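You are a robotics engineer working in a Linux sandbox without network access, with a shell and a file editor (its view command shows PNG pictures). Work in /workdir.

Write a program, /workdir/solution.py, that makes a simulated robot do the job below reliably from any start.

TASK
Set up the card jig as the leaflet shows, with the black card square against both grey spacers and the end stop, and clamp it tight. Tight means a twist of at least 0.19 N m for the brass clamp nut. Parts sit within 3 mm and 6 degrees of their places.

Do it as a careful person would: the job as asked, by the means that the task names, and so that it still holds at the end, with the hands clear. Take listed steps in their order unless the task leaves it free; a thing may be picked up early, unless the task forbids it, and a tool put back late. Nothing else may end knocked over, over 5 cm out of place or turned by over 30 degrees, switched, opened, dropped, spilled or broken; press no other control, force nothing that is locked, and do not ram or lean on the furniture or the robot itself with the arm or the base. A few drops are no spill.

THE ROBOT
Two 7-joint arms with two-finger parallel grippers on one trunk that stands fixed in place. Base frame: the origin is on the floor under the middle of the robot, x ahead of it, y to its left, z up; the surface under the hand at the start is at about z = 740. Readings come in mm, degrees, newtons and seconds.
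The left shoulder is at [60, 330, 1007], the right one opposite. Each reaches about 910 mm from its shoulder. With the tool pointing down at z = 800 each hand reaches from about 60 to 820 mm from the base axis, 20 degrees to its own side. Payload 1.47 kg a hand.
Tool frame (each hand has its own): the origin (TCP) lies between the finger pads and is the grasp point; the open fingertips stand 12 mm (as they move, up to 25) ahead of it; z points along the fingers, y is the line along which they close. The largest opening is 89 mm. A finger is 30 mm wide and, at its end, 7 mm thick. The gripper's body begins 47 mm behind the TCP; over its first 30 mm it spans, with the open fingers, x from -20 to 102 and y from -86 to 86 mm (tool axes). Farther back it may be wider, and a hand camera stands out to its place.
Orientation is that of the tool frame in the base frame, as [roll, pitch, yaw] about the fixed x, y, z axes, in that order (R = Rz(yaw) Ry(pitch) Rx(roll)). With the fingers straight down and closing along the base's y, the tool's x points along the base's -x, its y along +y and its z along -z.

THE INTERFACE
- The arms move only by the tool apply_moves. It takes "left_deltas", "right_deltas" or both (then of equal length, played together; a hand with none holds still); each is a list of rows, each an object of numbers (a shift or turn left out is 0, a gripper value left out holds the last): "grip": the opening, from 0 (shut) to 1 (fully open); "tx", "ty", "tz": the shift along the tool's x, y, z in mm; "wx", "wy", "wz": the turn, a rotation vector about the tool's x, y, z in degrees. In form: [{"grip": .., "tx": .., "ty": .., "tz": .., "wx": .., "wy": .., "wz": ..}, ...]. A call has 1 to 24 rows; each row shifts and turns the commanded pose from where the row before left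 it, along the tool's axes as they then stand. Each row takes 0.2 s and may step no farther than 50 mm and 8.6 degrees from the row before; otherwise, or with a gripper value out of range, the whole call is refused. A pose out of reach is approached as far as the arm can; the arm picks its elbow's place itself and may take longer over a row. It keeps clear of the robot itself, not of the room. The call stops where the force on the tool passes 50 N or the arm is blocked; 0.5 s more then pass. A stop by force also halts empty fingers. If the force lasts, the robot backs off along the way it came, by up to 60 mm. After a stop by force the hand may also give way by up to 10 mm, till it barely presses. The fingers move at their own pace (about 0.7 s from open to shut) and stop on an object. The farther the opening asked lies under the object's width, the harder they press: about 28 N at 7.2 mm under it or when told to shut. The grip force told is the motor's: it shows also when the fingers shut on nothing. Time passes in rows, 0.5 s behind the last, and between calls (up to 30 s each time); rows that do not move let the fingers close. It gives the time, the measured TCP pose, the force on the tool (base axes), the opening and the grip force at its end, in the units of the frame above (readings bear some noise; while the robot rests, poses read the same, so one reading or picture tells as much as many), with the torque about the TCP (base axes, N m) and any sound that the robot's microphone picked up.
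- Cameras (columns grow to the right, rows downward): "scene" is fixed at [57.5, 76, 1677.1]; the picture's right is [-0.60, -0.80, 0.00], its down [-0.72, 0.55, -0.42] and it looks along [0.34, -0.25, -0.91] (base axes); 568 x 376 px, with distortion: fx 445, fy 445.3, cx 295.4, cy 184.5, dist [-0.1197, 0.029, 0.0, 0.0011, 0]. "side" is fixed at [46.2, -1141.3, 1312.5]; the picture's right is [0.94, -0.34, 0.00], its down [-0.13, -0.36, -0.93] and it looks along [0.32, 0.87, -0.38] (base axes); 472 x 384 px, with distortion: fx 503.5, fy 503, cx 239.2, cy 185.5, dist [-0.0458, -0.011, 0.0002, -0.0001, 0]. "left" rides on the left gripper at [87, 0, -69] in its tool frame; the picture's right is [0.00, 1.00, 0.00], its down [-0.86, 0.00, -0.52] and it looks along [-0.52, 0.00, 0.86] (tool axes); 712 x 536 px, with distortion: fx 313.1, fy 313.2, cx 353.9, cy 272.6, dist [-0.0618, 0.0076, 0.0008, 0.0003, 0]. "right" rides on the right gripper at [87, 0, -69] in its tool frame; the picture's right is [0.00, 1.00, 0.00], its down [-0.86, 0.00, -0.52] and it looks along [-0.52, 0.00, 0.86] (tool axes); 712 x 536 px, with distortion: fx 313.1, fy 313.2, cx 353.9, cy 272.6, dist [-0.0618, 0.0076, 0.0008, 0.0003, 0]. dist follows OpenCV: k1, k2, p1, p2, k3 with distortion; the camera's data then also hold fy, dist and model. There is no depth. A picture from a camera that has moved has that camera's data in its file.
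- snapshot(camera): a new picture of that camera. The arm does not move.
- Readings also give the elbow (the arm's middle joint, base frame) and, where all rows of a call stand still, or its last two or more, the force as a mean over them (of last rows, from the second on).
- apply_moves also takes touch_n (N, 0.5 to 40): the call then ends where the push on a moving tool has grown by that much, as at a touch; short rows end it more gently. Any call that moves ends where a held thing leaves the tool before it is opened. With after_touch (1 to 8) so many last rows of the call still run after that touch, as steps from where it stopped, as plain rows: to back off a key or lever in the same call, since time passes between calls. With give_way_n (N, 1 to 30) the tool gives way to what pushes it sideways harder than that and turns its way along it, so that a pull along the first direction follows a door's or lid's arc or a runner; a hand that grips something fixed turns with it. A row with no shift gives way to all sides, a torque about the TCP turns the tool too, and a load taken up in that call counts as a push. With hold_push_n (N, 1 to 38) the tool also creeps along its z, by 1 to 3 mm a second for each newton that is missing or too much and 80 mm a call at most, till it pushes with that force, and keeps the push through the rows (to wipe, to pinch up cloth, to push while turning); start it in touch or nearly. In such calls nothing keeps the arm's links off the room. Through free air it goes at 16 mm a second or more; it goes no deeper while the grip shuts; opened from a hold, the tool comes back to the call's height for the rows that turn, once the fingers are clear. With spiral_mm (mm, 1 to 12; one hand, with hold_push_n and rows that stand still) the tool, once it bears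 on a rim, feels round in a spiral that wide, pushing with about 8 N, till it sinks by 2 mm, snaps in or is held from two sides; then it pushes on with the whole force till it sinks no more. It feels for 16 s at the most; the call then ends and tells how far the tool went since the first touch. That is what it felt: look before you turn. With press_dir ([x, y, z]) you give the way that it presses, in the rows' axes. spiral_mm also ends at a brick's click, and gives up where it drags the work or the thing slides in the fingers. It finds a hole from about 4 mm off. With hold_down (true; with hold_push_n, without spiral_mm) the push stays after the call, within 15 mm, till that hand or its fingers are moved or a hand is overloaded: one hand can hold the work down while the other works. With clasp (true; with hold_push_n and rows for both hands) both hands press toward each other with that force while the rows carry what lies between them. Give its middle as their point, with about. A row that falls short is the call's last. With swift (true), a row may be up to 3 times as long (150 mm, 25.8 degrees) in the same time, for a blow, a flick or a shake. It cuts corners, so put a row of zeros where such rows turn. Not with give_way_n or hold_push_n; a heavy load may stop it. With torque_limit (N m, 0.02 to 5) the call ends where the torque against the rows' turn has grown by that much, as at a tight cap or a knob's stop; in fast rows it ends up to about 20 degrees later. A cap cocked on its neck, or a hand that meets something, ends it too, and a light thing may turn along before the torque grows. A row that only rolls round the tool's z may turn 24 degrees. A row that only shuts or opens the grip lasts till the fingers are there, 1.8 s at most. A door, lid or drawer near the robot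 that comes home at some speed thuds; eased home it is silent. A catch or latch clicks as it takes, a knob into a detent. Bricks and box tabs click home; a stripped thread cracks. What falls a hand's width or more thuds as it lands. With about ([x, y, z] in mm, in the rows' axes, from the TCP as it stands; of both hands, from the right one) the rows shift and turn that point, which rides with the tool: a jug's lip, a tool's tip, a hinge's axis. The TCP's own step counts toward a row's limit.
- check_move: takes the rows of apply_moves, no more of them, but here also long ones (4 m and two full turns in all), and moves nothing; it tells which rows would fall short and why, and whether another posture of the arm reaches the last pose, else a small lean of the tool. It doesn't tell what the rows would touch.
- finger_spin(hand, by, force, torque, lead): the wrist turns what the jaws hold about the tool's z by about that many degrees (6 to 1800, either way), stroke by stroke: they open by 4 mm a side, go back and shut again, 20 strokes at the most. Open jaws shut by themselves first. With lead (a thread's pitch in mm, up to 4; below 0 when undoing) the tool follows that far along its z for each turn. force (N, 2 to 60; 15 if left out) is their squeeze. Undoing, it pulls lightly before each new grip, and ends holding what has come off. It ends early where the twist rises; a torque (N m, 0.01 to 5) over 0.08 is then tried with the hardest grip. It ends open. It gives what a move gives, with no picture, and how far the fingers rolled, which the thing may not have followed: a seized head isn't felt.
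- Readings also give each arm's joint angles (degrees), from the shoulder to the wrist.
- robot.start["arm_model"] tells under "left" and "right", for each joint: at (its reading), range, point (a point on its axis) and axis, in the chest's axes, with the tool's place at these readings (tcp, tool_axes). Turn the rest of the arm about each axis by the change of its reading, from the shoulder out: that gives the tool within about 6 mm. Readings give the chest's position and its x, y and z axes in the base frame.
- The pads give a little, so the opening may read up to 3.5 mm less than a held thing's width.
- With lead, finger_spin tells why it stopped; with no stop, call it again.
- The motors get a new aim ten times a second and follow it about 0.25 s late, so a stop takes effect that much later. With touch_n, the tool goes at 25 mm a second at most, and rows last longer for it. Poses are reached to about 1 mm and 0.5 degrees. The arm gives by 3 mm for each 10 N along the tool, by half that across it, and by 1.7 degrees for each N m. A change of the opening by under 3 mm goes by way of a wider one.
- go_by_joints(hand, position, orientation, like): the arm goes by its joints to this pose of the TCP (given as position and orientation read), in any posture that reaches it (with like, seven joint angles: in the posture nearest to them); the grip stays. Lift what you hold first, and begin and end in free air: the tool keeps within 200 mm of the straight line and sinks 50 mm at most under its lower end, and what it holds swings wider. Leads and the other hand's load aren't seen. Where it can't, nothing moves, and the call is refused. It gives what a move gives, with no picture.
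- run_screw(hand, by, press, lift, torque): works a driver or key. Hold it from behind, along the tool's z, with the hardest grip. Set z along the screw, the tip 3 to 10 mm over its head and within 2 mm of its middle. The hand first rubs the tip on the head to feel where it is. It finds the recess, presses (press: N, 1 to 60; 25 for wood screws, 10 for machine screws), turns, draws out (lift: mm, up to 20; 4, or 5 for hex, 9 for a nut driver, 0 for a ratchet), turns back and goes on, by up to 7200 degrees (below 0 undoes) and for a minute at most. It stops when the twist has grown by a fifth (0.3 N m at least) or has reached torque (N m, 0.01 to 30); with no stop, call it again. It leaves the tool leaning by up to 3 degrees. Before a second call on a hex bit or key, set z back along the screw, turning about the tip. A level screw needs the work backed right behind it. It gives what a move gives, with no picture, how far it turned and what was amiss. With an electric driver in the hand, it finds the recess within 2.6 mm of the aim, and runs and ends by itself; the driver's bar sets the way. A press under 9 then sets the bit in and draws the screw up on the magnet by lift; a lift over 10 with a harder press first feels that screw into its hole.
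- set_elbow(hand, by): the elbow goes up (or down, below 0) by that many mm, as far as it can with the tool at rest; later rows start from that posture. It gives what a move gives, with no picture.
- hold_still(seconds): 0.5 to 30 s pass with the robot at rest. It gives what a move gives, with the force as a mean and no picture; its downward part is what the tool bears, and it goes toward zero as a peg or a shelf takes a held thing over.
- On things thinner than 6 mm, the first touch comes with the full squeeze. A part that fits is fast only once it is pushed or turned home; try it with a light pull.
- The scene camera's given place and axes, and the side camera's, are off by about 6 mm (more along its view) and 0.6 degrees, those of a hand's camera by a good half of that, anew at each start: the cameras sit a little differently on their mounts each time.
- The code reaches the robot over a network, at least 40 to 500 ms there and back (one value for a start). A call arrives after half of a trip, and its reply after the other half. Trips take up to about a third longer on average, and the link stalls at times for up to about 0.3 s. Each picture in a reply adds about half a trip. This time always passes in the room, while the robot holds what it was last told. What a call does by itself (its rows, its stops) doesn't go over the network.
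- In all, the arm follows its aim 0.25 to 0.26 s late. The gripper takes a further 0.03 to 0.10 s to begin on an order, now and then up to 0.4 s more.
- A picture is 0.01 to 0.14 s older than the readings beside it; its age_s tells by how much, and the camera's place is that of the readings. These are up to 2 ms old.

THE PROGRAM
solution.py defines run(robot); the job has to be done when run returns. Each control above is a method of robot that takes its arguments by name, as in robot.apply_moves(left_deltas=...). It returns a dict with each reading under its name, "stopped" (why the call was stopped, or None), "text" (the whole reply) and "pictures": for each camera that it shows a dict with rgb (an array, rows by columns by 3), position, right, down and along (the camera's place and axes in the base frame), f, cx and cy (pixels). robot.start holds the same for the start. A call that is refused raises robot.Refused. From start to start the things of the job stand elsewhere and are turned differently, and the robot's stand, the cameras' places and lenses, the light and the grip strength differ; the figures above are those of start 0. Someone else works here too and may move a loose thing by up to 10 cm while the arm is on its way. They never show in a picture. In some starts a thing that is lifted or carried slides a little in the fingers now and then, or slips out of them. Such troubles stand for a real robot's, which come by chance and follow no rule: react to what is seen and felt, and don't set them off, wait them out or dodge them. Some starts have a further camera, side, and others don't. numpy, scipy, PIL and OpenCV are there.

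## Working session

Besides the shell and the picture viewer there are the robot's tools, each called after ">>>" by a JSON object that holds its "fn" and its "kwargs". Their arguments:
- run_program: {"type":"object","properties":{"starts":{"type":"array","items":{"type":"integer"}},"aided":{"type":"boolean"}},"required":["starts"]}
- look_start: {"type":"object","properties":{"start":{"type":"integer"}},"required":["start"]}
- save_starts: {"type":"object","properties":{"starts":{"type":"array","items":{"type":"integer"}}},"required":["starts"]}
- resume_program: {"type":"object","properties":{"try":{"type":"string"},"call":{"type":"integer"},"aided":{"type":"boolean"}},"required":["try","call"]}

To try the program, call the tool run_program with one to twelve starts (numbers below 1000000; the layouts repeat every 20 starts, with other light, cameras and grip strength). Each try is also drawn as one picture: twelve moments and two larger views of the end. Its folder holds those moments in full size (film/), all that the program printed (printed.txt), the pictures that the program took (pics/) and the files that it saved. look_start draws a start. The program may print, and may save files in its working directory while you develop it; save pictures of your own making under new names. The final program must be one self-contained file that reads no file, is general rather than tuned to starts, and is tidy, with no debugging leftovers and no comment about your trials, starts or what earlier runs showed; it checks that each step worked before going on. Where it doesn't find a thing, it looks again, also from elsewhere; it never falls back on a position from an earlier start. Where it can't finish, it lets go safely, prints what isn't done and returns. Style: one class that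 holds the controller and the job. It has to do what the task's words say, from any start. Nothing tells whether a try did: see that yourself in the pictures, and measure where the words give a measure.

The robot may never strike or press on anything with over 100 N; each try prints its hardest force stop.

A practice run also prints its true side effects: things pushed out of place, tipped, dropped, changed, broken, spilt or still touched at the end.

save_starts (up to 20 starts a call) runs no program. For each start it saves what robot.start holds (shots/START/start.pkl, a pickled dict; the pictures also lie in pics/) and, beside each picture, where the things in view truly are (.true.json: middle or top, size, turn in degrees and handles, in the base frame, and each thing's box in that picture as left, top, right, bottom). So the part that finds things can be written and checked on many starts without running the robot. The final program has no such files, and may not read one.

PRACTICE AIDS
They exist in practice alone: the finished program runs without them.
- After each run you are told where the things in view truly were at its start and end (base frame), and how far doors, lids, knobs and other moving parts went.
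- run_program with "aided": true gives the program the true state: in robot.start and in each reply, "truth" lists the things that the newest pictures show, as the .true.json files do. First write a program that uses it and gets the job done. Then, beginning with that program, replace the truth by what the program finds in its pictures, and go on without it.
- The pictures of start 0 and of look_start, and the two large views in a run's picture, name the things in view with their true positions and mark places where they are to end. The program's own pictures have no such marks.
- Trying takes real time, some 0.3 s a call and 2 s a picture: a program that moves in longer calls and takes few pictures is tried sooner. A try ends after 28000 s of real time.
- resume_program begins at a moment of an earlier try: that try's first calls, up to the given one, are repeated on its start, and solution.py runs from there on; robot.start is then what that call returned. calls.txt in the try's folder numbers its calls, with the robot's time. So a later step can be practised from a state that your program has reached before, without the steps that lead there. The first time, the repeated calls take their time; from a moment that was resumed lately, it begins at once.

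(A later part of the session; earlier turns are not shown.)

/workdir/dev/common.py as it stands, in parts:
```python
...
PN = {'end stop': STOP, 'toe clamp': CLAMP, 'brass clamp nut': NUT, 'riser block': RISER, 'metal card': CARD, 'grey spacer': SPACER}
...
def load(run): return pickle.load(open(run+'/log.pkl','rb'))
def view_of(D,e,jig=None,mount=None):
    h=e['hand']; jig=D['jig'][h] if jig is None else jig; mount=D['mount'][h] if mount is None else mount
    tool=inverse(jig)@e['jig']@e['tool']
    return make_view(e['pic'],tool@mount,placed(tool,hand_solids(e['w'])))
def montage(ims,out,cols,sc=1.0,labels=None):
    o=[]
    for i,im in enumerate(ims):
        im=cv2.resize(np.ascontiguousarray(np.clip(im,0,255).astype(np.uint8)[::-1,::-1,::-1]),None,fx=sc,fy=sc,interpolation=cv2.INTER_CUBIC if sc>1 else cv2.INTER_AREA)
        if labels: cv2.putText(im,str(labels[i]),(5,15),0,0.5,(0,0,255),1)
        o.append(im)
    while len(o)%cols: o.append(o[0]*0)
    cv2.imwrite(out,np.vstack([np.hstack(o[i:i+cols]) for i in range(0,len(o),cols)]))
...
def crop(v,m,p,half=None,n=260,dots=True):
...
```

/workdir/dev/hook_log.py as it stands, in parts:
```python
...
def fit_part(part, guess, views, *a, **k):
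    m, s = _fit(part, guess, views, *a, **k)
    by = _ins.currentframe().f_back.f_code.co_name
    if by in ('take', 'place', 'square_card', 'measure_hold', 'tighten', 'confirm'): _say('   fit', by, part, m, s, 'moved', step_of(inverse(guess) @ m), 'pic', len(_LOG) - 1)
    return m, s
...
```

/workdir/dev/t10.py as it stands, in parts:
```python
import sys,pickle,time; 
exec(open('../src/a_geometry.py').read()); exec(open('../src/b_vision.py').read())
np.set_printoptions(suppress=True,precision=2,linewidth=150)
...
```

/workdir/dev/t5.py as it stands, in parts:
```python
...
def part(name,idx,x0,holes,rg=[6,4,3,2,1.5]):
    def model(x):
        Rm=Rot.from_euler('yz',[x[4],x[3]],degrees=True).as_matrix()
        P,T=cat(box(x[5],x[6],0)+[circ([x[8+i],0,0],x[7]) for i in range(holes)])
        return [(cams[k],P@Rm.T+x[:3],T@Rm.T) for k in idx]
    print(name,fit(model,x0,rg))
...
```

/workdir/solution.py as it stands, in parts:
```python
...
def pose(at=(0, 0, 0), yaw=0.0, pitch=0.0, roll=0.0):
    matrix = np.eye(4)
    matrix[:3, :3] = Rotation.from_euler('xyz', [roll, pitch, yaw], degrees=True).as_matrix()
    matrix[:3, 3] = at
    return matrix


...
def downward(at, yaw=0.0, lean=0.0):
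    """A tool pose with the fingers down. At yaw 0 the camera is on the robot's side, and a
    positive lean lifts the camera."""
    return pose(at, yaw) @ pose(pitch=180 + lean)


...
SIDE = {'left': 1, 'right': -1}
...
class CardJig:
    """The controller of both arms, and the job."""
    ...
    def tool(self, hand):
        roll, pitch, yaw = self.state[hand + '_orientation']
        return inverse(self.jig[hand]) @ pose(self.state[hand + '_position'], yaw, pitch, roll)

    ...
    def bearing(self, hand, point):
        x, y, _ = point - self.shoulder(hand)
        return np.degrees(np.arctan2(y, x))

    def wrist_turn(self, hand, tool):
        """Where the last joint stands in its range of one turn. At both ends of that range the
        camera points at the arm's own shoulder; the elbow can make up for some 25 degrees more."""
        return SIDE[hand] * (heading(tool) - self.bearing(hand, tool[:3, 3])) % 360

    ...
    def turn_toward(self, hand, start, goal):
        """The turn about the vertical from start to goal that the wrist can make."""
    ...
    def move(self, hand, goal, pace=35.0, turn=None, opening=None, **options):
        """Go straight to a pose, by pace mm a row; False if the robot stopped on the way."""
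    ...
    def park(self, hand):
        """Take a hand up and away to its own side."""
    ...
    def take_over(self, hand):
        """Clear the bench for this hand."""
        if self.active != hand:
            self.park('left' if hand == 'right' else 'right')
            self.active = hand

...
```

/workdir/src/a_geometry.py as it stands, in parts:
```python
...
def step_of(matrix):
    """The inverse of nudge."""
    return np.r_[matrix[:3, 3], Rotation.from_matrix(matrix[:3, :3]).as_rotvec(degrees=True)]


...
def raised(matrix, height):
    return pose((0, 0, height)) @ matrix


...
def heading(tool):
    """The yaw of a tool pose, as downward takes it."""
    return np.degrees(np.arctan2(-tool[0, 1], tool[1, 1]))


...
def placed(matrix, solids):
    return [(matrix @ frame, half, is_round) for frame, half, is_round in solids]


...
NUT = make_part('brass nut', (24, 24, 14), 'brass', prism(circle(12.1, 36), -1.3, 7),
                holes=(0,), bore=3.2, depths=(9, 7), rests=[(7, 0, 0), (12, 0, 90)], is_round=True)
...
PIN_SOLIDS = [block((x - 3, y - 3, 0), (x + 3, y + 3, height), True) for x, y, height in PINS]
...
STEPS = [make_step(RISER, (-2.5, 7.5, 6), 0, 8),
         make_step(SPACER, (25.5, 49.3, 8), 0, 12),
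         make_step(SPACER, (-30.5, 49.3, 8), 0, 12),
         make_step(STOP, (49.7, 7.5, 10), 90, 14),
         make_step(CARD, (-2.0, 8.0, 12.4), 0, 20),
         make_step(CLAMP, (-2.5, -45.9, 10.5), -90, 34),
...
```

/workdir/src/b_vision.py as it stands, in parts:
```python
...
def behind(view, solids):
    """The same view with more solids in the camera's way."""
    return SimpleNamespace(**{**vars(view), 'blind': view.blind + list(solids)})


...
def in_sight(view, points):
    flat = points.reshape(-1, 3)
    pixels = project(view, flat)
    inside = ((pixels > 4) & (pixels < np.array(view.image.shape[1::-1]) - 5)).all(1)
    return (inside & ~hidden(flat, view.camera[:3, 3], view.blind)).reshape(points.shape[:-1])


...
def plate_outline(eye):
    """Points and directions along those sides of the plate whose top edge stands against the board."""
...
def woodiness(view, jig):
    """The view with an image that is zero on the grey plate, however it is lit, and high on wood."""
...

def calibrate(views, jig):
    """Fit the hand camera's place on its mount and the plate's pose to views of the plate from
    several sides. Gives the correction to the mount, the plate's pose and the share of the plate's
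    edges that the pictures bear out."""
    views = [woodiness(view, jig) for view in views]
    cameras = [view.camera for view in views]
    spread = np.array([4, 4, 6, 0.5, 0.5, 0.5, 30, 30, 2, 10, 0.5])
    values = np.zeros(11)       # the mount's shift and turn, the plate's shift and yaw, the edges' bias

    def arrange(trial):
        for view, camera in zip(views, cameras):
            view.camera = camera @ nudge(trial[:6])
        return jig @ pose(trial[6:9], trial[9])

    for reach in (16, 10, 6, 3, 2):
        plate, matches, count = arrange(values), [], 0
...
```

>>> {"fn": "resume_program", "kwargs": {"try": "009_start52", "call": 21}}

```text
start 52: the program ran to its end; ended at 115 s after 25 calls; force stops 0; side effects: none; picture: runs/010_start52/film.png
truly, at the start (base frame, mm): riser block middle [486.0, 48.0, 754.0], turned -18.0 degrees; end stop middle [488.0, -227.0, 758.0], turned 135.0 degrees; grey spacer middle [710.0, 192.0, 748.0], turned -14.0 degrees; grey spacer middle [702.0, 142.0, 748.0], turned -10.0 degrees; metal card middle [613.0, 45.0, 760.0], turned -90.0 degrees; toe clamp middle [710.0, -269.0, 751.0], turned -125.0 degrees; brass clamp nut middle [701.0, -56.0, 747.0], turned -179.0 degrees; jig plate middle [572.0, -101.0, 771.0], turned -90.0 degrees; card jig board middle [565.0, -105.0, 751.0], turned -90.0 degrees; guide bush middle [497.0, 235.0, 758.0], turned -90.0 degrees; suction cup middle [497.0, 295.0, 759.0], turned -90.0 degrees; flange disc middle [515.0, 150.0, 752.0], turned -80.0 degrees; cup stem middle [605.0, 195.0, 770.0], turned -90.0 degrees; steel flange nut middle [497.0, 355.0, 755.0], turned -90.0 degrees; hose fitting middle [605.0, 135.0, 765.0], turned -90.0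 degrees; suction head board middle [565.0, 325.0, 755.0], turned -90.0 degrees
truly, at the end (base frame, mm): riser block middle [486.0, 48.0, 754.0], turned -18.0 degrees; end stop middle [488.0, -227.0, 758.0], turned 135.0 degrees; grey spacer middle [710.0, 192.0, 748.0], turned -14.0 degrees; grey spacer middle [702.0, 142.0, 748.0], turned -10.0 degrees; metal card middle [613.0, 45.0, 760.0], turned -90.0 degrees; toe clamp middle [710.0, -269.0, 751.0], turned -125.0 degrees; brass clamp nut middle [701.0, -56.0, 747.0], turned -179.0 degrees; flange disc middle [515.0, 150.0, 752.0], turned -80.0 degrees; hose fitting middle [605.0, 135.0, 765.0], turned -90.0 degrees; cup stem middle [605.0, 195.0, 770.0], turned -90.0 degrees; jig plate middle [572.0, -101.0, 771.0], turned -90.0 degrees; guide bush middle [497.0, 235.0, 758.0], turned -90.0 degrees; card jig board middle [565.0, -105.0, 751.0], turned -90.0 degrees; suction cup middle [497.0, 295.0, 759.0], turned -90.0 degrees; suction head board middle [565.0, 325.0, 755.0], turned -90.0 degrees; steel flange nut middle [497.0, 355.0, 755.0], turned -90.0 degrees
 (-50, 160, 90) 90 0 [-50.  159.1  89.2] wt 90 [169.7, -69.4, -97.4, 87.5, -69.0, 83.9, -55.5] [340.2, -328.7, 1105.6] 64.2 None
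go (-50, 160, 90) 180 0 [-49.6 161.4  90.9] wt 180 [171.9, -62.8, -104.5, 86.9, -61.5, 78.9, 32.6] [333.4, -317.5, 1131.9] 67.4 None
go (-50, 160, 90) 270 0 [-50.4 160.3  90.6] wt 270 [174.1, -55.2, -113.1, 88.4, -52.3, 72.2, 118.9] [314.8, -306.9, 1158.0] 70.5 None
go (-50, 160, 90) 340 0 [-50.  158.5  89.7] wt 328 [175.4, -51.9, -117.3, 89.3, -48.2, 69.2, 175.3] [308.7, -304.6, 1167.9] 72.9 None
go (0, 0, 90) 340 0 [-0.4 -1.4 89.9] wt 340 [169.6, -30.4, -140.5, 103.9, -22.9, 53.9, 175.2] [247.5, -332.5, 1240.4] 74.9 None
go (0, 0, 90) 180 0 [-0.4  1.5 89.6] wt 180 [150.3, -49.8, -110.4, 100.9, -51.0, 67.5, 31.3] [291.1, -404.6, 1181.0] 80.0 None
go (0, -150, 90) 180 0 [   0.  -150.4   89.1] wt 180 [127.4, -43.1, -107.9, 111.8, -47.3, 62.4, 31.5] [228.5, -467.7, 1209.6] 81.7 None
go (0, 0, 90) 180 0 [ 0.6 -0.2 90.6] wt 180 [150.4, -49.2, -110.8, 100.8, -50.3, 67.3, 31.0] [289.9, -404.1, 1185.3] 83.3 None
go (-50, 160, 90) 180 0 [-51.1 161.   91. ] wt 180 [173.9, -55.7, -112.4, 88.4, -53.0, 72.6, 29.3] [314.2, -310.4, 1157.1] 85.2 None
elbow [-50.  160.7  90.8] wt 180 [174.9, -53.5, -115.2, 88.7, -50.3, 70.7, 28.1] [315.6, -306.0, 1160.8] 86.4 None
go (-50, 160, 90) 90 0 [-50.5 159.4  89.6] wt 90 [171.1, -61.9, -105.1, 88.3, -60.7, 77.2, -57.9] [329.8, -319.8, 1132.1] 89.6 None
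go (0, -150, 90) 90 0 [  -2.2 -149.8   90.3] wt 90 [123.5, -53.8, -99.2, 111.5, -58.0, 70.3, -52.7] [237.8, -502.2, 1174.5] 92.1 None
go (-50, 160, 90) 90 0 [-46.3 160.6  89.8] wt 90 [172.7, -61.8, -106.2, 86.1, -59.9, 78.2, -58.6] [330.1, -310.9, 1132.9] 94.5 None
go (0, -150, 90) 90 0 [   0.2 -148.2   88.1] wt 90 [124.3, -53.7, -100.1, 110.9, -57.5, 69.8, -53.0] [238.5, -501.5, 1174.1] 97.6 None
go (-50, 160, 90) 90 0 [-50.5 160.3  91.9] wt 90 [171.8, -61.1, -106.0, 87.5, -59.4, 77.4, -58.3] [325.3, -315.8, 1134.7] 100.1 None
go (-50, 160, 90) 25 0 [-49.6 157.8  90.8] wt 25 [169.8, -66.5, -100.0, 87.9, -66.0, 81.5, -121.0] [337.9, -328.2, 1115.3] 103.5 None
go (0, -150, 90) 25 0 [   0.1 -148.9   89.9] wt 25 [123.1, -61.9, -94.5, 110.1, -64.4, 76.7, -114.9] [246.1, -522.6, 1144.2] 105.8 None
go (-50, 160, 90) 25 0 [-49.6 157.5  88.2] wt 25 [170.2, -66.6, -100.4, 87.5, -65.9, 81.7, -121.3] [335.6, -324.0, 1115.1] 108.9 None
go (-50, 160, 90) 180 0 [-48.9 160.6  90.7] wt 180 [175.1, -53.5, -115.4, 88.3, -50.2, 70.9, 27.9] [311.3, -305.7, 1164.2] 114.5 None
```

```bash
cd /workdir; head -60 runs/010_start52/printed.txt | cut -c1-400
```

```text
start [-28.4 135.   89.3] wt 24 [175.6, -76.6, -93.3, 69.3, -66.9, 99.2, -127.5] [348.1, -299.0, 1069.9] 51.8 None
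every row is in reach
elbow [-28.3 134.9  89.2] wt 24 [175.6, -76.6, -93.3, 69.3, -66.9, 99.2, -127.5] [348.1, -299.0, 1069.9] 53.2 None
time_s: 53.2
left_position: [331.5, 329.9, 1050.1]
left_orientation: [-180.0, 0.0, -140.1]
left_contact_force: [0.4, 0.2, 0.0]
left_moment: [-0.02, 0.01, 0.02]
left_width: 88.6
left_grasp_force: 0.0
left_joint angles: [22.3, -43.3, -15.3, 138.1, -10.4, 84.3, -128.0]
left_elbow: [-84.9, 405.7, 1255.1]
right_position: [543.7, 33.9, 849.2]
right_orientation: [-179.8, -12.0, -166.9]
right_contact_force: [-0.7, 0.5, 0.6]
right_moment: [0.04, 0.01, -0.01]
right_width: 88.8
right_grasp_force: 0.1
right_joint angles: [175.6, -76.6, -93.3, 69.3, -66.9, 99.2, -127.5]
right_elbow: [348.1, -299.0, 1069.9]
right hand out of reach, approached as far as the arm can: row 1
chest position: [0.1, -0.0, 1006.9]
chest axes: [[1.0, 0.0, 0.0], [0.0, 1.0, 0.0], [0.0, 0.0, 1.0]]
go (-50, 160, 90) 23 12 [-30.3 136.5  89.4] wt 24 [175.2, -76.7, -93.0, 70.2, -67.0, 98.7, -127.6] [349.7, -303.5, 1071.2] 54.1 None
time_s: 54.1
left_position: [331.6, 329.9, 1050.1]
left_orientation: [-180.0, 0.0, -140.1]
left_contact_force: [-0.4, 0.8, 0.1]
left_moment: [0.01, 0.02, -0.01]
left_width: 88.6
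left_grasp_force: 0.0
left_joint angles: [22.3, -43.3, -15.3, 138.1, -10.4, 84.3, -128.0]
left_elbow: [-84.9, 405.7, 1255.1]
right_position: [541.7, 35.5, 849.4]
right_orientation: [179.7, -11.8, -166.3]
right_contact_force: [-0.1, -0.8, -0.1]
right_moment: [0.01, -0.02, 0.0]
right_width: 88.8
right_grasp_force: 0.0
right_joint angles: [175.2, -76.7, -93.0, 70.2, -67.0, 98.7, -127.6]
right_elbow: [349.7, -303.5, 1071.2]
right hand out of reach, approached as far as the arm can: row 1 (row 1: joint 1 at its end (1 is at the shoulder); short by 31.0 mm and 4.0 degrees)
right joints allow a turn about the tool's z of: [300.0, -50.0]
chest position: [0.1, -0.0, 1006.9]
chest axes: [[1.0, 0.0, 0.0], [0.0, 1.0, 0.0], [0.0, 0.0, 1.0]]
go (-50, 160, 90) 23 12 [-31.3 136.9  89.2] wt 24 [175.1, -76.7, -93.0, 70.4, -66.9, 98.7, -127.4] [349.7, -303.5, 1071.2] 55.1 None
rest [-31.3 136.9  89.2] wt 24 [175.1, -76.7, -93.0, 70.4, -66.9, 98.7, -127.4] [349.7, -303.5, 1071.2] 58.2 None
rest [-31.3 136.9  89.2] wt 24 [175.1, -76.7, -93.0, 70.4, -66.9, 98.7, -127.4] [349.7, -303.5, 1071.2] 61.4 None
go (-50, 160, 90) 90 0 [-50.  159.1  89.2] wt 90 [169.7, -69.4, -97.4, 87.5, -69.0, 83.9, -55.5] [340.2, -328.7, 1105.6] 64.2 None
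go (-50, 160, 90) 180 0 [-49.6 161.4  90.9] wt 180 [171.9, -62.8, -104.5, 86.9, -61.5, 78.9, 32.6] [333.4, -317.5, 1131.9] 67.4 None
go (-50, 160, 90) 270 0 [-50.4 160.3  90.6] wt 270 [174.1, -55.2, -113.1, 88.4, -52.3, 72.2, 118.9] [314.8, -306.9, 1158.0] 70.5 None
go (-50, 160, 90) 340 0 [-50.  158.5  89.7] wt 328 [175.4, -51.9, -117.3, 89.3, -48.2, 69.2, 175.3] [308.7, -304.6, 1167.9] 72.9 None
go (0, 0, 90) 340 0 [-0.4 -1.4 89.9] wt 340 [169.6, -30.4, -140.5, 103.9, -22.9, 53.9, 175.2] [247.5, -332.5, 1240.4] 74.9 None
go (0, 0, 90) 180 0 [-0.4  1.5 89.6] wt 180 [150.3, -49.8, -110.4, 100.9, -51.0, 67.5, 31.3] [291.1, -404.6, 1181.0] 80.0 None
go (0, -150, 90) 180 0 [   0.  -150.4   89.1] wt 180 [127.4, -43.1, -107.9, 111.8, -47.3, 62.4, 31.5] [228.5, -467.7, 1209.6] 81.7 None
go (0, 0, 90) 180 0 [ 0.6 -0.2 90.6] wt 180 [150.4, -49.2, -110.8, 100.8, -50.3, 67.3, 31.0] [289.9, -404.1, 1185.3] 83.3 None
go (-50, 160, 90) 180 0 [-51.1 161.   91. ] wt 180 [173.9, -55.7, -112.4, 88.4, -53.0, 72.6, 29.3] [314.2, -310.4, 1157.1] 85.2 None
elbow [-50.  160.7  90.8] wt 180 [174.9, -53.5, -115.2, 88.7, -50.3, 70.7, 28.1] [315.6, -306.0, 1160.8] 86.4 None
go (-50, 160, 90) 90 0 [-50.5 159.4  89.6] wt 90 [171.1, -61.9, -105.1, 88.3, -60.7, 77.2, -57.9] [329.8, -319.8, 1132.1] 89.6 None
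go (0, -150, 90) 90 0 [  -2.2 -149.8   90.3] wt 90 [123.5, -53.8, -99.2, 111.5, -58.0, 70.3, -52.7] [237.8, -502.2, 1174.5] 92.1 None
```

```bash
cd /workdir; cat src/*.py > solution.py; cat >> solution.py <<'E'

def run(robot):
    np.set_printoptions(suppress=True, precision=1, linewidth=200)
    j = CardJig(robot); j.jig = dict.fromkeys(SIDE, pose((450, -50, 760)))
    for h in ('right', 'left'):
        s = SIDE[h]
        j.take_over(h)
        def show(t): print(t, j.tool(h)[:3, 3], 'wt', round(j.wrist_turn(h, j.tool(h))), j.state[h + '_joint angles'], j.state[h + '_elbow'], j.state['time_s'], j.state['stopped'], [k for k in j.state if 'reach' in k])
        show('start')
        def go(at, wt, lean=0, t=''):
            g = downward(at, j.bearing(h, np.array(at, float)) + s * wt, lean)
            j.move(h, g, 40, j.turn_toward(h, j.tool(h), g)); show(f'go {at} {wt} {lean}')
        def gj(at, wt):
            g = j.jig[h] @ downward(at, j.bearing(h, np.array(at, float)) + s * wt)
            try:
                j.state = robot.go_by_joints(hand=h, position=g[:3, 3].tolist(), orientation=Rotation.from_matrix(g[:3, :3]).as_euler('xyz', degrees=True).tolist(),
                                         like=[-s * j.bearing(h, np.array(at, float)) - 30, 30, 30, 100, 0, 60, wt - 180])
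            except robot.Refused as e: print('refused', e)
            show(f'gj {at} {wt}')
        gj((30, 0, 190), 60)
        go((0, 0, 90), 30, 12); go((0, 0, 90), 180); go((0, 0, 90), 340); go((0, 0, 90), 90)
        go((0, -s * 130, 90), 25, 12); go((-150, s * 100, 180), 25, 12); go((-150, s * 100, 180), 120); go((0, -s * 130, 90), 25, 12)
        go((-150, s * 100, 180), 25, 12); go((-150, s * 100, 90), 300); go((0, -s * 130, 90), 200)
        j.park(h); show('park'); go((0, 0, 120), 30, 12); go((0, -s * 130, 90), 25, 12)
        j.park(h); show('park'); gj((30, 0, 190), 60); go((0, -s * 130, 90), 25, 12)
E
python -m py_compile solution.py
```

```text
(no output)
```

>>> {"fn": "run_program", "kwargs": {"starts": [40], "aided": true}}

```text
start 40: the program ran to its end; ended at 143 s after 47 calls; force stops 0; side effects: none; picture: runs/011_start40/film.png
truly, at the start (base frame, mm): riser block middle [359.0, -3.0, 754.0], turned -88.0 degrees; end stop middle [437.0, -280.0, 758.0], turned 176.0 degrees; grey spacer middle [549.0, 136.0, 748.0], turned 4.0 degrees; grey spacer middle [558.0, 82.0, 748.0], turned 3.0 degrees; metal card middle [463.0, -5.0, 760.0], turned -90.0 degrees; toe clamp middle [553.0, -277.0, 745.0], turned -69.0 degrees; brass clamp nut middle [322.0, -262.0, 755.0], turned 23.0 degrees; card jig leaflet middle [696.0, -155.0, 864.0], turned -90.0 degrees; cup stem middle [455.0, 145.0, 770.0], turned -90.0 degrees; guide bush middle [347.0, 185.0, 758.0], turned -90.0 degrees; hose fitting middle [455.0, 85.0, 765.0], turned -90.0 degrees; jig plate middle [423.0, -150.0, 771.0], turned -90.0 degrees; flange disc middle [365.0, 100.0, 752.0], turned -80.0 degrees; amber laser shield middle [872.0,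 -175.0, 1060.0], slid to 165.0 (shut 0.0, open 165.0); suction cup middle [347.0, 245.0, 759.0], turned -90.0 degrees; card jig board middle [415.0, -155.0, 751.0], turned -90.0 degrees
truly, at the end (base frame, mm): riser block middle [359.0, -3.0, 754.0], turned -88.0 degrees; end stop middle [437.0, -280.0, 758.0], turned 176.0 degrees; grey spacer middle [549.0, 136.0, 748.0], turned 4.0 degrees; grey spacer middle [558.0, 82.0, 748.0], turned 3.0 degrees; metal card middle [463.0, -5.0, 760.0], turned -90.0 degrees; toe clamp middle [553.0, -277.0, 745.0], turned -69.0 degrees; brass clamp nut middle [322.0, -262.0, 755.0], turned 23.0 degrees; jig plate middle [423.0, -150.0, 771.0], turned -90.0 degrees; card jig board middle [415.0, -155.0, 751.0], turned -90.0 degrees; card jig leaflet middle [696.0, -155.0, 864.0], turned -90.0 degrees; hose fitting middle [455.0, 85.0, 765.0], turned -90.0 degrees; flange disc middle [365.0, 100.0, 752.0], turned -80.0 degrees; cup stem middle [455.0, 145.0, 770.0], turned -90.0 degrees; guide bush middle [347.0, 185.0, 758.0], turned -90.0 degrees; metal card middle [668.0, 140.0, 740.0], turned -90.0 degrees; metal card middle [669.0, 141.0, 741.0], turned -91.0 degrees
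truly, parts that move: amber laser shield slides from 0 (shut) to 165 (open) mm: 165 at the start, 165 to 165 on the way, 165 at the end
255.1, 1194.6] 69.5 None []
start [-121.7  378.7  289.8] wt 40 [38.4, -48.1, -25.2, 137.9, -18.3, 87.4, -118.0] [-72.5, 462.8, 1238.9] 73.4 None []
gj (30, 0, 190) 60 [ 30.1   0.7 191.1] wt 60 [18.1, 21.4, 28.5, 94.7, -11.0, 66.8, -112.7] [193.4, 258.0, 1260.8] 76.3 None []
go (0, 0, 90) 30 12 [ 0.   0.  89.9] wt 30 [15.0, 33.4, 33.2, 95.6, -12.3, 66.3, -143.0] [245.4, 254.5, 1230.2] 78.9 None []
go (0, 0, 90) 180 0 [ 0.2 -0.4 88.4] wt 180 [36.6, 22.5, 8.5, 108.1, -4.3, 50.2, 2.8] [183.1, 229.4, 1258.4] 83.8 None []
go (0, 0, 90) 340 0 [-0.9 -1.2 90.4] wt 340 [60.2, 22.6, -17.5, 108.6, 8.8, 49.9, 154.2] [154.5, 200.2, 1256.8] 88.6 None []
go (0, 0, 90) 90 0 [ 0.8 -0.3 90.8] wt 90 [25.1, 23.2, 21.2, 108.3, -11.0, 50.3, -82.6] [198.0, 243.9, 1255.6] 96.2 None []
go (0, -130, 90) 25 12 [  -2.2 -130.7   88.7] wt 26 [34.7, 56.5, 32.5, 56.0, -20.7, 83.9, -146.3] [267.1, 154.1, 1134.1] 99.0 None []
go (-150, 100, 180) 25 12 [-148.7   97.8  180.1] wt 25 [2.9, -11.2, 41.7, 128.8, 11.9, 71.5, -166.2] [37.2, 295.4, 1300.9] 101.4 None []
go (-150, 100, 180) 120 0 [-149.6  102.6  181.4] wt 120 [-8.2, -29.9, 51.7, 138.3, 25.8, 64.1, -81.9] [-52.9, 275.1, 1278.2] 104.8 None []
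go (0, -130, 90) 25 12 [   0.6 -130.6   90.8] wt 25 [28.3, 62.2, 49.7, 54.0, -35.8, 88.4, -141.2] [281.7, 164.7, 1111.8] 108.3 None []
go (-150, 100, 180) 25 12 [-150.8  102.3  178.5] wt 25 [-59.7, 25.8, 113.3, 129.4, -17.9, 73.1, -139.6] [156.0, 399.4, 1279.4] 111.3 None []
go (-150, 100, 90) 300 0 [-147.4   97.3   91.9] wt 300 [-101.0, 9.1, 150.1, 146.6, -6.9, 41.4, 125.5] [84.7, 337.1, 1302.2] 120.4 None []
go (0, -130, 90) 200 0 [  -0.3 -129.8   86.6] wt 200 [-108.5, -43.8, 152.9, 78.4, 20.6, 62.8, 8.8] [156.9, 112.3, 1185.6] 123.6 None []
park [-118.8  376.3  292.8] wt 40 [-115.3, 59.8, 142.8, 135.3, -31.7, 97.0, -101.1] [-8.2, 553.1, 1192.0] 128.1 None []
go (0, 0, 120) 30 12 [  2.4   3.6 117.5] wt 30 [-3.9, 44.4, 61.4, 92.1, -31.6, 76.7, -130.6] [287.8, 297.4, 1197.8] 130.9 None []
go (0, -130, 90) 25 12 [  -3.3 -131.3   89.1] wt 25 [26.8, 62.9, 52.9, 55.4, -38.2, 88.4, -140.0] [285.1, 169.1, 1112.6] 132.5 None []
park [-120.7  382.2  292.1] wt 40 [-115.5, 60.8, 142.6, 135.5, -32.3, 97.8, -101.0] [-13.7, 555.5, 1187.3] 136.8 None []
gj (30, 0, 190) 60 [ 30.   -0.1 189.9] wt 60 [18.4, 21.5, 28.3, 94.5, -10.8, 66.8, -113.0] [196.7, 258.8, 1261.8] 140.2 None []
go (0, -130, 90) 25 12 [  -1.9 -130.5   89.4] wt 25 [34.8, 56.5, 32.4, 56.0, -20.9, 84.0, -146.4] [263.0, 153.1, 1132.1] 142.6 None []
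```

```bash
cd /workdir; cat runs/011*/printed.txt | cut -c1-200
```

```text
start [ 101.  -259.4  268.2] wt 2 [106.3, -33.2, -84.9, 102.1, -33.3, 82.5, -152.7] [154.7, -464.5, 1255.5] 1.8 None []
gj (30, 0, 190) 60 [ 30.1   0.5 189.9] wt 60 [-10.5, 10.7, 47.0, 110.7, -8.8, 62.1, -113.6] [153.8, -309.2, 1287.2] 5.2 None []
go (0, 0, 90) 30 12 [-0.5  1.  91.7] wt 30 [-9.9, 25.5, 48.0, 112.0, -14.1, 62.0, -141.1] [223.9, -318.6, 1256.2] 6.9 None []
go (0, 0, 90) 180 0 [ 0.8 -1.5 88.1] wt 180 [9.1, 12.4, 27.1, 124.3, -8.3, 44.8, 6.1] [165.5, -289.2, 1284.7] 11.7 None []
go (0, 0, 90) 340 0 [-0.9  0.6 89.3] wt 340 [26.6, 11.1, 9.3, 124.3, -2.3, 44.7, 161.9] [151.6, -274.7, 1287.6] 16.3 None []
go (0, 0, 90) 90 0 [-0.3  0.4 90.4] wt 90 [-2.0, 13.9, 38.8, 124.0, -12.3, 45.7, -81.0] [172.0, -302.4, 1281.6] 23.9 None []
go (0, 130, 90) 25 12 [ -0.3 130.9  88.7] wt 25 [10.7, 43.8, 46.6, 86.8, -25.5, 73.4, -140.3] [279.9, -249.0, 1195.0] 26.7 None []
go (-150, -100, 180) 25 12 [-150.6 -102.3  181.1] wt 25 [-7.3, -28.8, 36.1, 141.5, 19.8, 75.7, -175.4] [-38.1, -287.0, 1284.5] 29.1 None []
go (-150, -100, 180) 120 0 [-149.9  -97.9  178.1] wt 120 [-18.4, -49.2, 47.4, 148.9, 35.8, 72.8, -91.8] [-115.4, -229.6, 1227.1] 32.5 None []
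go (0, 130, 90) 25 12 [ -0.9 130.5  89.8] wt 25 [5.4, 48.7, 55.9, 86.2, -33.2, 76.6, -135.5] [291.7, -267.3, 1177.4] 36.1 None []
go (-150, -100, 180) 25 12 [-148.2 -105.7  179.2] wt 24 [-85.1, 41.3, 126.4, 141.2, -25.0, 77.8, -132.1] [117.1, -495.6, 1250.0] 38.4 None []
go (-150, -100, 90) 300 0 [-150.5  -96.    90.8] wt 301 [-116.5, 24.5, 152.4, 159.2, -16.2, 44.1, 132.9] [44.4, -410.7, 1293.0] 46.8 None []
go (0, 130, 90) 200 0 [ -1.5 128.9  87.8] wt 200 [-107.4, -28.8, 149.9, 102.9, 17.8, 53.1, 8.2] [136.8, -165.7, 1244.0] 50.4 None []
park [-117.7 -367.3  286.9] wt 41 [-123.4, 64.5, 138.0, 133.5, -38.1, 100.9, -94.7] [-48.7, -555.3, 1169.4] 54.5 None []
go (0, 0, 120) 30 12 [  1.6  -2.6 123.6] wt 30 [-31.2, 46.3, 79.6, 108.3, -38.6, 76.3, -123.0] [271.1, -398.5, 1203.8] 58.0 None []
go (0, 130, 90) 25 12 [ -3.7 130.4  91. ] wt 25 [-0.7, 56.5, 68.1, 86.5, -44.0, 81.3, -129.8] [316.6, -286.5, 1151.9] 59.6 None []
park [-120.2 -369.   289.4] wt 40 [-121.8, 66.3, 138.0, 133.0, -38.8, 102.7, -93.6] [-43.1, -562.6, 1162.8] 64.3 None []
gj (30, 0, 190) 60 [ 29.9   0.  189.9] wt 60 [-11.3, 11.1, 47.9, 110.5, -9.0, 62.5, -113.4] [158.0, -309.3, 1289.4] 67.3 None []
go (0, 130, 90) 25 12 [  0.1 127.2  89.5] wt 25 [9.3, 43.4, 47.7, 88.1, -26.2, 72.9, -139.8] [279.6, -255.1, 1194.6] 69.5 None []
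start [-121.7  378.7  289.8] wt 40 [38.4, -48.1, -25.2, 137.9, -18.3, 87.4, -118.0] [-72.5, 462.8, 1238.9] 73.4 None []
gj (30, 0, 190) 60 [ 30.1   0.7 191.1] wt 60 [18.1, 21.4, 28.5, 94.7, -11.0, 66.8, -112.7] [193.4, 258.0, 1260.8] 76.3 None []
go (0, 0, 90) 30 12 [ 0.   0.  89.9] wt 30 [15.0, 33.4, 33.2, 95.6, -12.3, 66.3, -143.0] [245.4, 254.5, 1230.2] 78.9 None []
go (0, 0, 90) 180 0 [ 0.2 -0.4 88.4] wt 180 [36.6, 22.5, 8.5, 108.1, -4.3, 50.2, 2.8] [183.1, 229.4, 1258.4] 83.8 None []
go (0, 0, 90) 340 0 [-0.9 -1.2 90.4] wt 340 [60.2, 22.6, -17.5, 108.6, 8.8, 49.9, 154.2] [154.5, 200.2, 1256.8] 88.6 None []
go (0, 0, 90) 90 0 [ 0.8 -0.3 90.8] wt 90 [25.1, 23.2, 21.2, 108.3, -11.0, 50.3, -82.6] [198.0, 243.9, 1255.6] 96.2 None []
go (0, -130, 90) 25 12 [  -2.2 -130.7   88.7] wt 26 [34.7, 56.5, 32.5, 56.0, -20.7, 83.9, -146.3] [267.1, 154.1, 1134.1] 99.0 None []
go (-150, 100, 180) 25 12 [-148.7   97.8  180.1] wt 25 [2.9, -11.2, 41.7, 128.8, 11.9, 71.5, -166.2] [37.2, 295.4, 1300.9] 101.4 None []
go (-150, 100, 180) 120 0 [-149.6  102.6  181.4] wt 120 [-8.2, -29.9, 51.7, 138.3, 25.8, 64.1, -81.9] [-52.9, 275.1, 1278.2] 104.8 None []
go (0, -130, 90) 25 12 [   0.6 -130.6   90.8] wt 25 [28.3, 62.2, 49.7, 54.0, -35.8, 88.4, -141.2] [281.7, 164.7, 1111.8] 108.3 None []
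go (-150, 100, 180) 25 12 [-150.8  102.3  178.5] wt 25 [-59.7, 25.8, 113.3, 129.4, -17.9, 73.1, -139.6] [156.0, 399.4, 1279.4] 111.3 None []
go (-150, 100, 90) 300 0 [-147.4   97.3   91.9] wt 300 [-101.0, 9.1, 150.1, 146.6, -6.9, 41.4, 125.5] [84.7, 337.1, 1302.2] 120.4 None []
go (0, -130, 90) 200 0 [  -0.3 -129.8   86.6] wt 200 [-108.5, -43.8, 152.9, 78.4, 20.6, 62.8, 8.8] [156.9, 112.3, 1185.6] 123.6 None []
park [-118.8  376.3  292.8] wt 40 [-115.3, 59.8, 142.8, 135.3, -31.7, 97.0, -101.1] [-8.2, 553.1, 1192.0] 128.1 None []
go (0, 0, 120) 30 12 [  2.4   3.6 117.5] wt 30 [-3.9, 44.4, 61.4, 92.1, -31.6, 76.7, -130.6] [287.8, 297.4, 1197.8] 130.9 None []
go (0, -130, 90) 25 12 [  -3.3 -131.3   89.1] wt 25 [26.8, 62.9, 52.9, 55.4, -38.2, 88.4, -140.0] [285.1, 169.1, 1112.6] 132.5 None []
park [-120.7  382.2  292.1] wt 40 [-115.5, 60.8, 142.6, 135.5, -32.3, 97.8, -101.0] [-13.7, 555.5, 1187.3] 136.8 None []
gj (30, 0, 190) 60 [ 30.   -0.1 189.9] wt 60 [18.4, 21.5, 28.3, 94.5, -10.8, 66.8, -113.0] [196.7, 258.8, 1261.8] 140.2 None []
go (0, -130, 90) 25 12 [  -1.9 -130.5   89.4] wt 25 [34.8, 56.5, 32.4, 56.0, -20.9, 84.0, -146.4] [263.0, 153.1, 1132.1] 142.6 None []
```

```bash
cd /workdir; cat > dev/t21.py <<'E'
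exec(open('/workdir/dev/common.py').read())
ims=[];lab=[]
for r in ('008_start40','009_start41','009_start42'):
    D=load('runs/'+r)
    for i,e in enumerate(D['log']):
        if 'tighten' in e['by'][:1]:
            v=view_of(D,e); seat=STEPS[-1].seat
            print(r,i,e['hand'],e['tool'][:3,3],heading(e['tool']))
            fits=[fit_part(NUT, raised(seat, height), [v], (0.4, 0.4, 3, 0.1, 0.1, 0.1)) for height in (0,3,6)]
            for m,s in fits: print('   ',m[:3,3],round(s,2))
            m=max(fits,key=lambda f:f[1])[0]
            ims.append(crop(v,m,NUT,n=380)); lab.append(f'{r} {i}')
montage(ims,'dev/a.png',3,labels=lab)
E
python dev/t21.py
```

```text
008_start40 48 right [ -2.19 -42.16  86.51] 81.25789937017063
    [ -2.49 -42.65  27.69] 0.91
    [ -2.49 -42.69  27.77] 0.89
    [ -2.48 -42.42  35.3 ] 0.32
009_start41 52 right [ -2.78 -42.45  85.04] 104.28956551579357
    [ -1.95 -42.46  27.47] 0.95
    [ -1.94 -42.52  27.57] 0.95
    [ -2.09 -42.3   35.82] 0.32
009_start42 54 right [ -5.41 -42.55  85.68] 117.9125751559414
    [ -2.4  -42.51  28.04] 0.2
    [ -2.37 -42.46  30.4 ] 0.14
    [ -2.26 -42.38  34.75] 0.23
009_start42 55 right [ -6.31 -43.95  92.08] -98.57206530531684
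    [ -2.48 -42.46  26.34] 0.17
    [ -2.33 -42.55  31.86] 0.1
    [ -2.26 -42.51  34.37] 0.17
009_start42 56 right [ -2.01 -42.44  93.78] -67.57293802887163
    [ -2.4  -42.41  26.8 ] 0.12
    [ -2.51 -42.46  29.93] 0.13
    [ -2.62 -42.57  34.49] 0.13
```

View /workdir/dev/a.png

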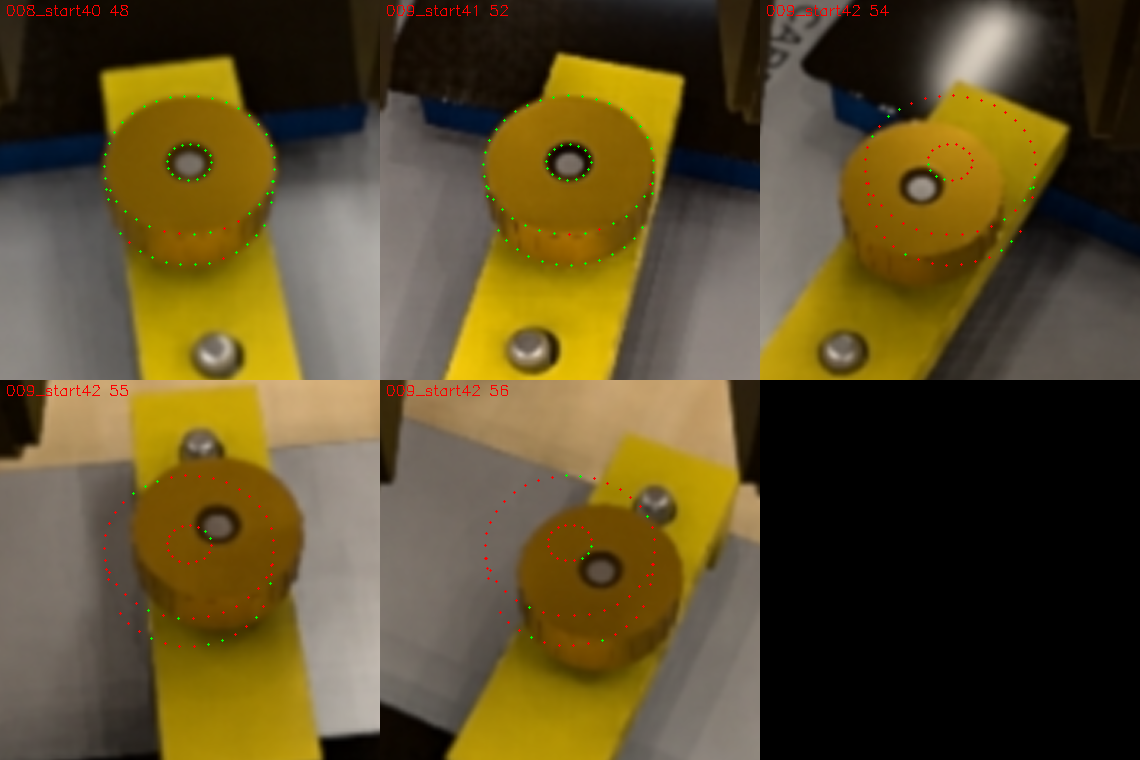

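```bash
cd /workdir; cat > dev/t22.py <<'E'
exec(open('/workdir/dev/common.py').read())
D=load('runs/009_start42')
print([t for t in D['log'][-1]['truth'] if 'nut' in t['name'] or 'plate' in t['name']])
for r in ('008_start40','009_start41','009_start42','009_start46'):
    D=load('runs/'+r); last=None
    for i,e in enumerate(D['log']):
        t=[t for t in e['truth'] if t['name']=='jig plate']
        if t:
            c=(tuple(t[0]['centre']),t[0]['yaw'])
            if c!=last: print(r,i,e['by'][:2],c)
            last=c
E
python dev/t22.py
```

```text
[{'name': 'brass clamp nut', 'centre': [366.0, -95.0, 788.0], 'size': [24.0, 23.0, 14.0], 'yaw': -133.0, 'tilt': 0, 'foot_top_z': [781.0, 795.0]}, {'name': 'jig plate', 'centre': [370.0, -52.0, 771.0], 'size': [165.0, 135.0, 46.0], 'yaw': -92.0, 'tilt': 0, 'foot_top_z': [748.0, 794.0]}, {'name': 'steel flange nut', 'centre': [297.0, 405.0, 755.0], 'size': [24.0, 23.0, 14.0], 'yaw': -90.0, 'tilt': 0, 'foot_top_z': [748.0, 762.0]}]
008_start40 0 ['look_at', 'ready'] ((423.0, -150.0, 771.0), -90.0)
008_start40 8 ['measure_hold', 'g'] ((422.0, -150.0, 771.0), -90.0)
008_start40 9 ['place', 'run'] ((423.0, -150.0, 771.0), -90.0)
008_start40 19 ['place', 'run'] ((423.0, -151.0, 771.0), -90.0)
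008_start40 48 ['tighten', 'g'] ((422.0, -151.0, 771.0), -90.0)
009_start41 0 ['look_at', 'ready'] ((522.0, -101.0, 771.0), -90.0)
009_start41 29 ['place', 'run'] ((523.0, -101.0, 771.0), -90.0)
009_start41 52 ['tighten', 'g'] ((522.0, -101.0, 771.0), -90.0)
009_start42 0 ['look_at', 'ready'] ((372.0, -51.0, 771.0), -90.0)
009_start42 52 ['place', 'run'] ((373.0, -51.0, 771.0), -90.0)
009_start42 54 ['tighten', 'g'] ((370.0, -52.0, 771.0), -92.0)
009_start46 0 ['look_at', 'ready'] ((523.0, -1.0, 771.0), -90.0)
009_start46 14 ['place', 'run'] ((522.0, -1.0, 771.0), -90.0)
009_start46 20 ['place', 'run'] ((523.0, -1.0, 771.0), -90.0)
```

```bash
cd /workdir; python - <<'E'
p='src/b_vision.py'; s=open(p).read()
s=s.replace('''def calibrate(views, jig):
    """Fit the hand camera's place on its mount and the plate's pose to views of the plate from
    several sides. Gives the correction to the mount, the plate's pose and the share of the plate's
    edges that the pictures bear out."""
    views = [woodiness(view, jig) for view in views]
    cameras = [view.camera for view in views]
    spread = np.array([4, 4, 6, 0.5, 0.5, 0.5, 30, 30, 2, 10, 0.5])
''','''def fit_plate(views, jig, calibrating=False):
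    """Fit the plate's pose to views of it and, when calibrating from several sides, the hand
    camera's place on its mount. Gives the correction to the mount, the plate's pose and the share
    of the plate's edges that the pictures bear out."""
    views = [woodiness(view, jig) for view in views]
    cameras = [view.camera for view in views]
    spread = np.array([4, 4, 6, 0.5, 0.5, 0.5, 30, 30, 2, 10, 0.5] if calibrating else
                      [0.01] * 6 + [3, 3, 0.3, 2, 0.1])
''')
open(p,'w').write(s)
E
cat > dev/t23.py <<'E'
exec(open('/workdir/dev/common.py').read())
for r in sys.argv[1:]:
    D=load('runs/'+r)
    for i,e in enumerate(D['log']):
        if e['by'][0] in('measure_hold','place','tighten') or e['by'][1]=='square_card':
            v=view_of(D,e)
            sol=[s for st in STEPS[:e['nseated']+(e['by'][0]=='place')] for s in placed(st.seat,st.part.solids)]+PIN_SOLIDS
            if e['load']:
                p=[p for p in PN.values() if p.name==e['load'][0]][0]; sol+=placed(e['tool']@e['load'][1],p.solids)
            v=behind(v,sol); t0=time.time()
            pts,d=plate_outline(v.camera[:3,3]); seen=in_sight(v,pts)
            c,P,s=fit_plate([v],np.eye(4))
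            print(r[-2:],i,e['hand'][0],e['by'][0][:8].ljust(8),e['nseated'],step_of(P)[[0,1,2,5]],round(s,2),'nx',(seen&(abs(d[:,1])>.5)).sum(),'ny',(seen&(abs(d[:,0])>.5)).sum(),round(time.time()-t0,2))
E
python dev/t23.py 008_start40 009_start41 009_start42 009_start46
```

```text
40 8 r measure_ 0 [ 0.32 -0.34 -0.18 -0.03] 1.0 nx 1 ny 48 0.21
40 9 r place    0 [ 0.42 -0.22 -0.21 -0.06] 1.0 nx 15 ny 49 0.19
40 18 l measure_ 1 [-0.02 -0.07 -0.42 -0.02] 1.0 nx 59 ny 9 0.22
40 19 l place    1 [ 0.08 -0.46 -0.2  -0.07] 1.0 nx 61 ny 17 0.22
40 23 l measure_ 2 [-0.21 -0.65 -0.03 -0.04] 1.0 nx 34 ny 9 0.19
40 24 l place    2 [ 0.01 -0.08 -0.13 -0.07] 1.0 nx 40 ny 12 0.22
40 28 r measure_ 3 [ 0.05 -0.53 -0.22 -0.16] 1.0 nx 49 ny 6 0.21
40 29 r place    3 [-0.17  0.07 -0.26 -0.06] 1.0 nx 52 ny 15 0.21
40 33 r measure_ 4 [-0.    0.23 -0.15  0.03] 1.0 nx 0 ny 50 0.24
40 34 r place    4 [ 0.03 -0.15  0.05 -0.03] 1.0 nx 7 ny 49 0.21
40 35 r look_at  5 [ 0.22 -0.2  -0.26  0.  ] 1.0 nx 52 ny 54 0.25
40 36 r look_at  5 [ 0.12 -0.05 -0.49  0.04] 1.0 nx 52 ny 54 0.25
40 40 r measure_ 5 [ 0.04 -0.07 -0.29 -0.  ] 1.0 nx 50 ny 10 0.25
40 41 r place    5 [ 0.46  0.2  -0.15 -0.06] 1.0 nx 49 ny 11 0.24
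40 45 l measure_ 6 [ 0.36  0.39 -0.22 -0.01] 0.98 nx 52 ny 5 0.26
40 46 l place    6 [ 0.31  0.38 -0.4  -0.  ] 1.0 nx 51 ny 7 0.24
40 47 r look_at  7 [ 0.22 -0.17 -0.59  0.03] 1.0 nx 55 ny 48 0.26
40 48 r tighten  7 [ 0.22  0.   -0.17 -0.21] 1.0 nx 47 ny 8 0.21
40 49 r look_at  7 [ 0.06 -0.22 -0.32 -0.25] 1.0 nx 52 ny 48 0.21
41 8 r measure_ 0 [-0.    0.07 -0.44  0.03] 1.0 nx 0 ny 48 0.18
41 9 r place    0 [ 0.83 -0.56 -1.01 -0.01] 1.0 nx 15 ny 49 0.14
41 18 l measure_ 1 [ 0.74  0.79 -0.    0.05] 1.0 nx 56 ny 10 0.14
41 19 l place    1 [-0.11 -0.11 -0.22 -0.06] 1.0 nx 55 ny 19 0.15
41 23 l measure_ 2 [ 0.28 -0.36 -0.26 -0.09] 1.0 nx 32 ny 10 0.23
41 24 l place    2 [ 0.22 -1.16 -0.24 -0.09] 1.0 nx 29 ny 13 0.21
41 28 r measure_ 3 [-0.12 -0.56 -0.8   0.03] 1.0 nx 48 ny 5 0.16
41 29 r place    3 [-0.29 -0.21 -1.06  0.03] 1.0 nx 54 ny 6 0.16
41 33 r measure_ 4 [ 0.49  0.37 -0.7   0.06] 1.0 nx 2 ny 47 0.14
41 34 r place    4 [ 0.34  0.04 -0.9  -0.01] 1.0 nx 6 ny 47 0.16
41 35 r look_at  5 [ 0.44  0.   -1.11  0.03] 1.0 nx 52 ny 54 0.21
41 36 r look_at  5 [ 0.41  0.06 -1.12  0.07] 1.0 nx 52 ny 54 0.19
41 40 r measure_ 5 [ -2.14 -18.95  -0.01  -0.36] 0.73 nx 6 ny 5 0.2
41 44 r measure_ 5 [ 0.2  -0.01 -1.04 -0.02] 1.0 nx 48 ny 12 0.15
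41 45 r place    5 [ 0.27 -0.17 -0.84  0.03] 1.0 nx 49 ny 12 0.21
41 49 r measure_ 6 [ 0.85  0.88 -0.99 -0.02] 1.0 nx 52 ny 6 0.19
41 50 r place    6 [ 0.78  0.75 -0.99 -0.01] 1.0 nx 51 ny 7 0.15
41 51 r look_at  7 [ 0.45 -0.19 -1.05 -0.02] 1.0 nx 52 ny 48 0.18
41 52 r tighten  7 [ 0.57  0.45 -1.03 -0.15] 1.0 nx 50 ny 6 0.19
41 53 r look_at  7 [ 0.19 -0.3  -1.17 -0.13] 1.0 nx 52 ny 48 0.25
42 16 l measure_ 0 [ 0.37 -0.19  0.53  0.  ] 1.0 nx 2 ny 47 0.18
42 17 l place    0 [-0.01 -0.26  0.17 -0.07] 1.0 nx 15 ny 50 0.17
42 21 l measure_ 1 [0.39 1.07 0.13 0.18] 1.0 nx 56 ny 12 0.17
42 22 l place    1 [ 0.26 -0.12  0.25  0.02] 1.0 nx 55 ny 21 0.19
42 26 l measure_ 2 [ 0.19 -0.7   0.45  0.03] 1.0 nx 58 ny 12 0.18
42 27 l place    2 [-0.07 -0.12  0.22  0.01] 1.0 nx 58 ny 20 0.21
42 34 r measure_ 3 [ 0.14 -0.68 -0.42 -0.06] 1.0 nx 46 ny 5 0.15
42 35 r place    3 [-0.46 -0.11  0.12 -0.07] 1.0 nx 52 ny 6 0.16
42 39 l measure_ 4 [-0.1   0.25 -0.28  0.02] 1.0 nx 2 ny 47 0.19
42 40 l place    4 [-0.15  0.08  0.09  0.01] 1.0 nx 7 ny 50 0.15
42 41 r look_at  5 [ 0.13  0.07 -0.33  0.09] 1.0 nx 55 ny 54 0.18
42 42 r look_at  5 [ 0.32 -0.05 -0.58  0.04] 1.0 nx 55 ny 54 0.17
42 46 r measure_ 5 [ 0.14  0.06 -0.3  -0.04] 1.0 nx 45 ny 12 0.17
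42 47 r place    5 [ 0.32  0.03 -0.18 -0.02] 1.0 nx 45 ny 12 0.16
42 51 l measure_ 6 [-0.33  0.61  0.03  0.01] 1.0 nx 52 ny 3 0.15
42 52 l place    6 [-0.2   0.23  0.05 -0.01] 1.0 nx 51 ny 7 0.15
42 53 r look_at  7 [ 0.44  0.25 -0.5   0.02] 0.99 nx 55 ny 48 0.23
42 54 r tighten  7 [-2.31 -1.01 -0.4  -1.88] 1.0 nx 56 ny 7 0.23
42 55 r tighten  7 [-2.82 -1.58 -0.17 -1.95] 0.98 nx 63 ny 13 0.18
42 56 r tighten  7 [-2.68 -1.77 -0.68 -2.02] 0.98 nx 47 ny 32 0.21
46 13 l measure_ 0 [-0.16 -0.73 -0.44 -0.15] 1.0 nx 36 ny 24 0.14
46 14 l place    0 [ 0.37 -0.88 -0.72 -0.02] 1.0 nx 35 ny 25 0.15
46 19 l measure_ 1 [ 0.06  0.67 -0.52  0.07] 1.0 nx 59 ny 10 0.16
46 20 l place    1 [-0.11  0.01 -0.38  0.01] 1.0 nx 59 ny 19 0.16
46 24 l measure_ 2 [ 0.39 -0.74 -0.15 -0.11] 1.0 nx 36 ny 9 0.2
46 25 l place    2 [ 0.27 -0.84 -0.2  -0.14] 1.0 nx 32 ny 11 0.14
46 29 r measure_ 3 [-0.11 -0.34 -0.86  0.03] 1.0 nx 48 ny 6 0.15
46 30 r place    3 [ 0.1   0.04 -0.6  -0.02] 1.0 nx 51 ny 6 0.18
46 34 l measure_ 4 [ 0.14 -0.06 -0.56 -0.06] 1.0 nx 1 ny 50 0.21
46 35 l place    4 [ 0.38 -0.12 -0.26  0.  ] 1.0 nx 6 ny 49 0.22
46 36 l look_at  5 [ 0.39  0.   -0.61  0.03] 1.0 nx 54 ny 49 0.24
46 37 l look_at  5 [ 0.08 -0.2  -0.78  0.02] 1.0 nx 54 ny 49 0.2
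```

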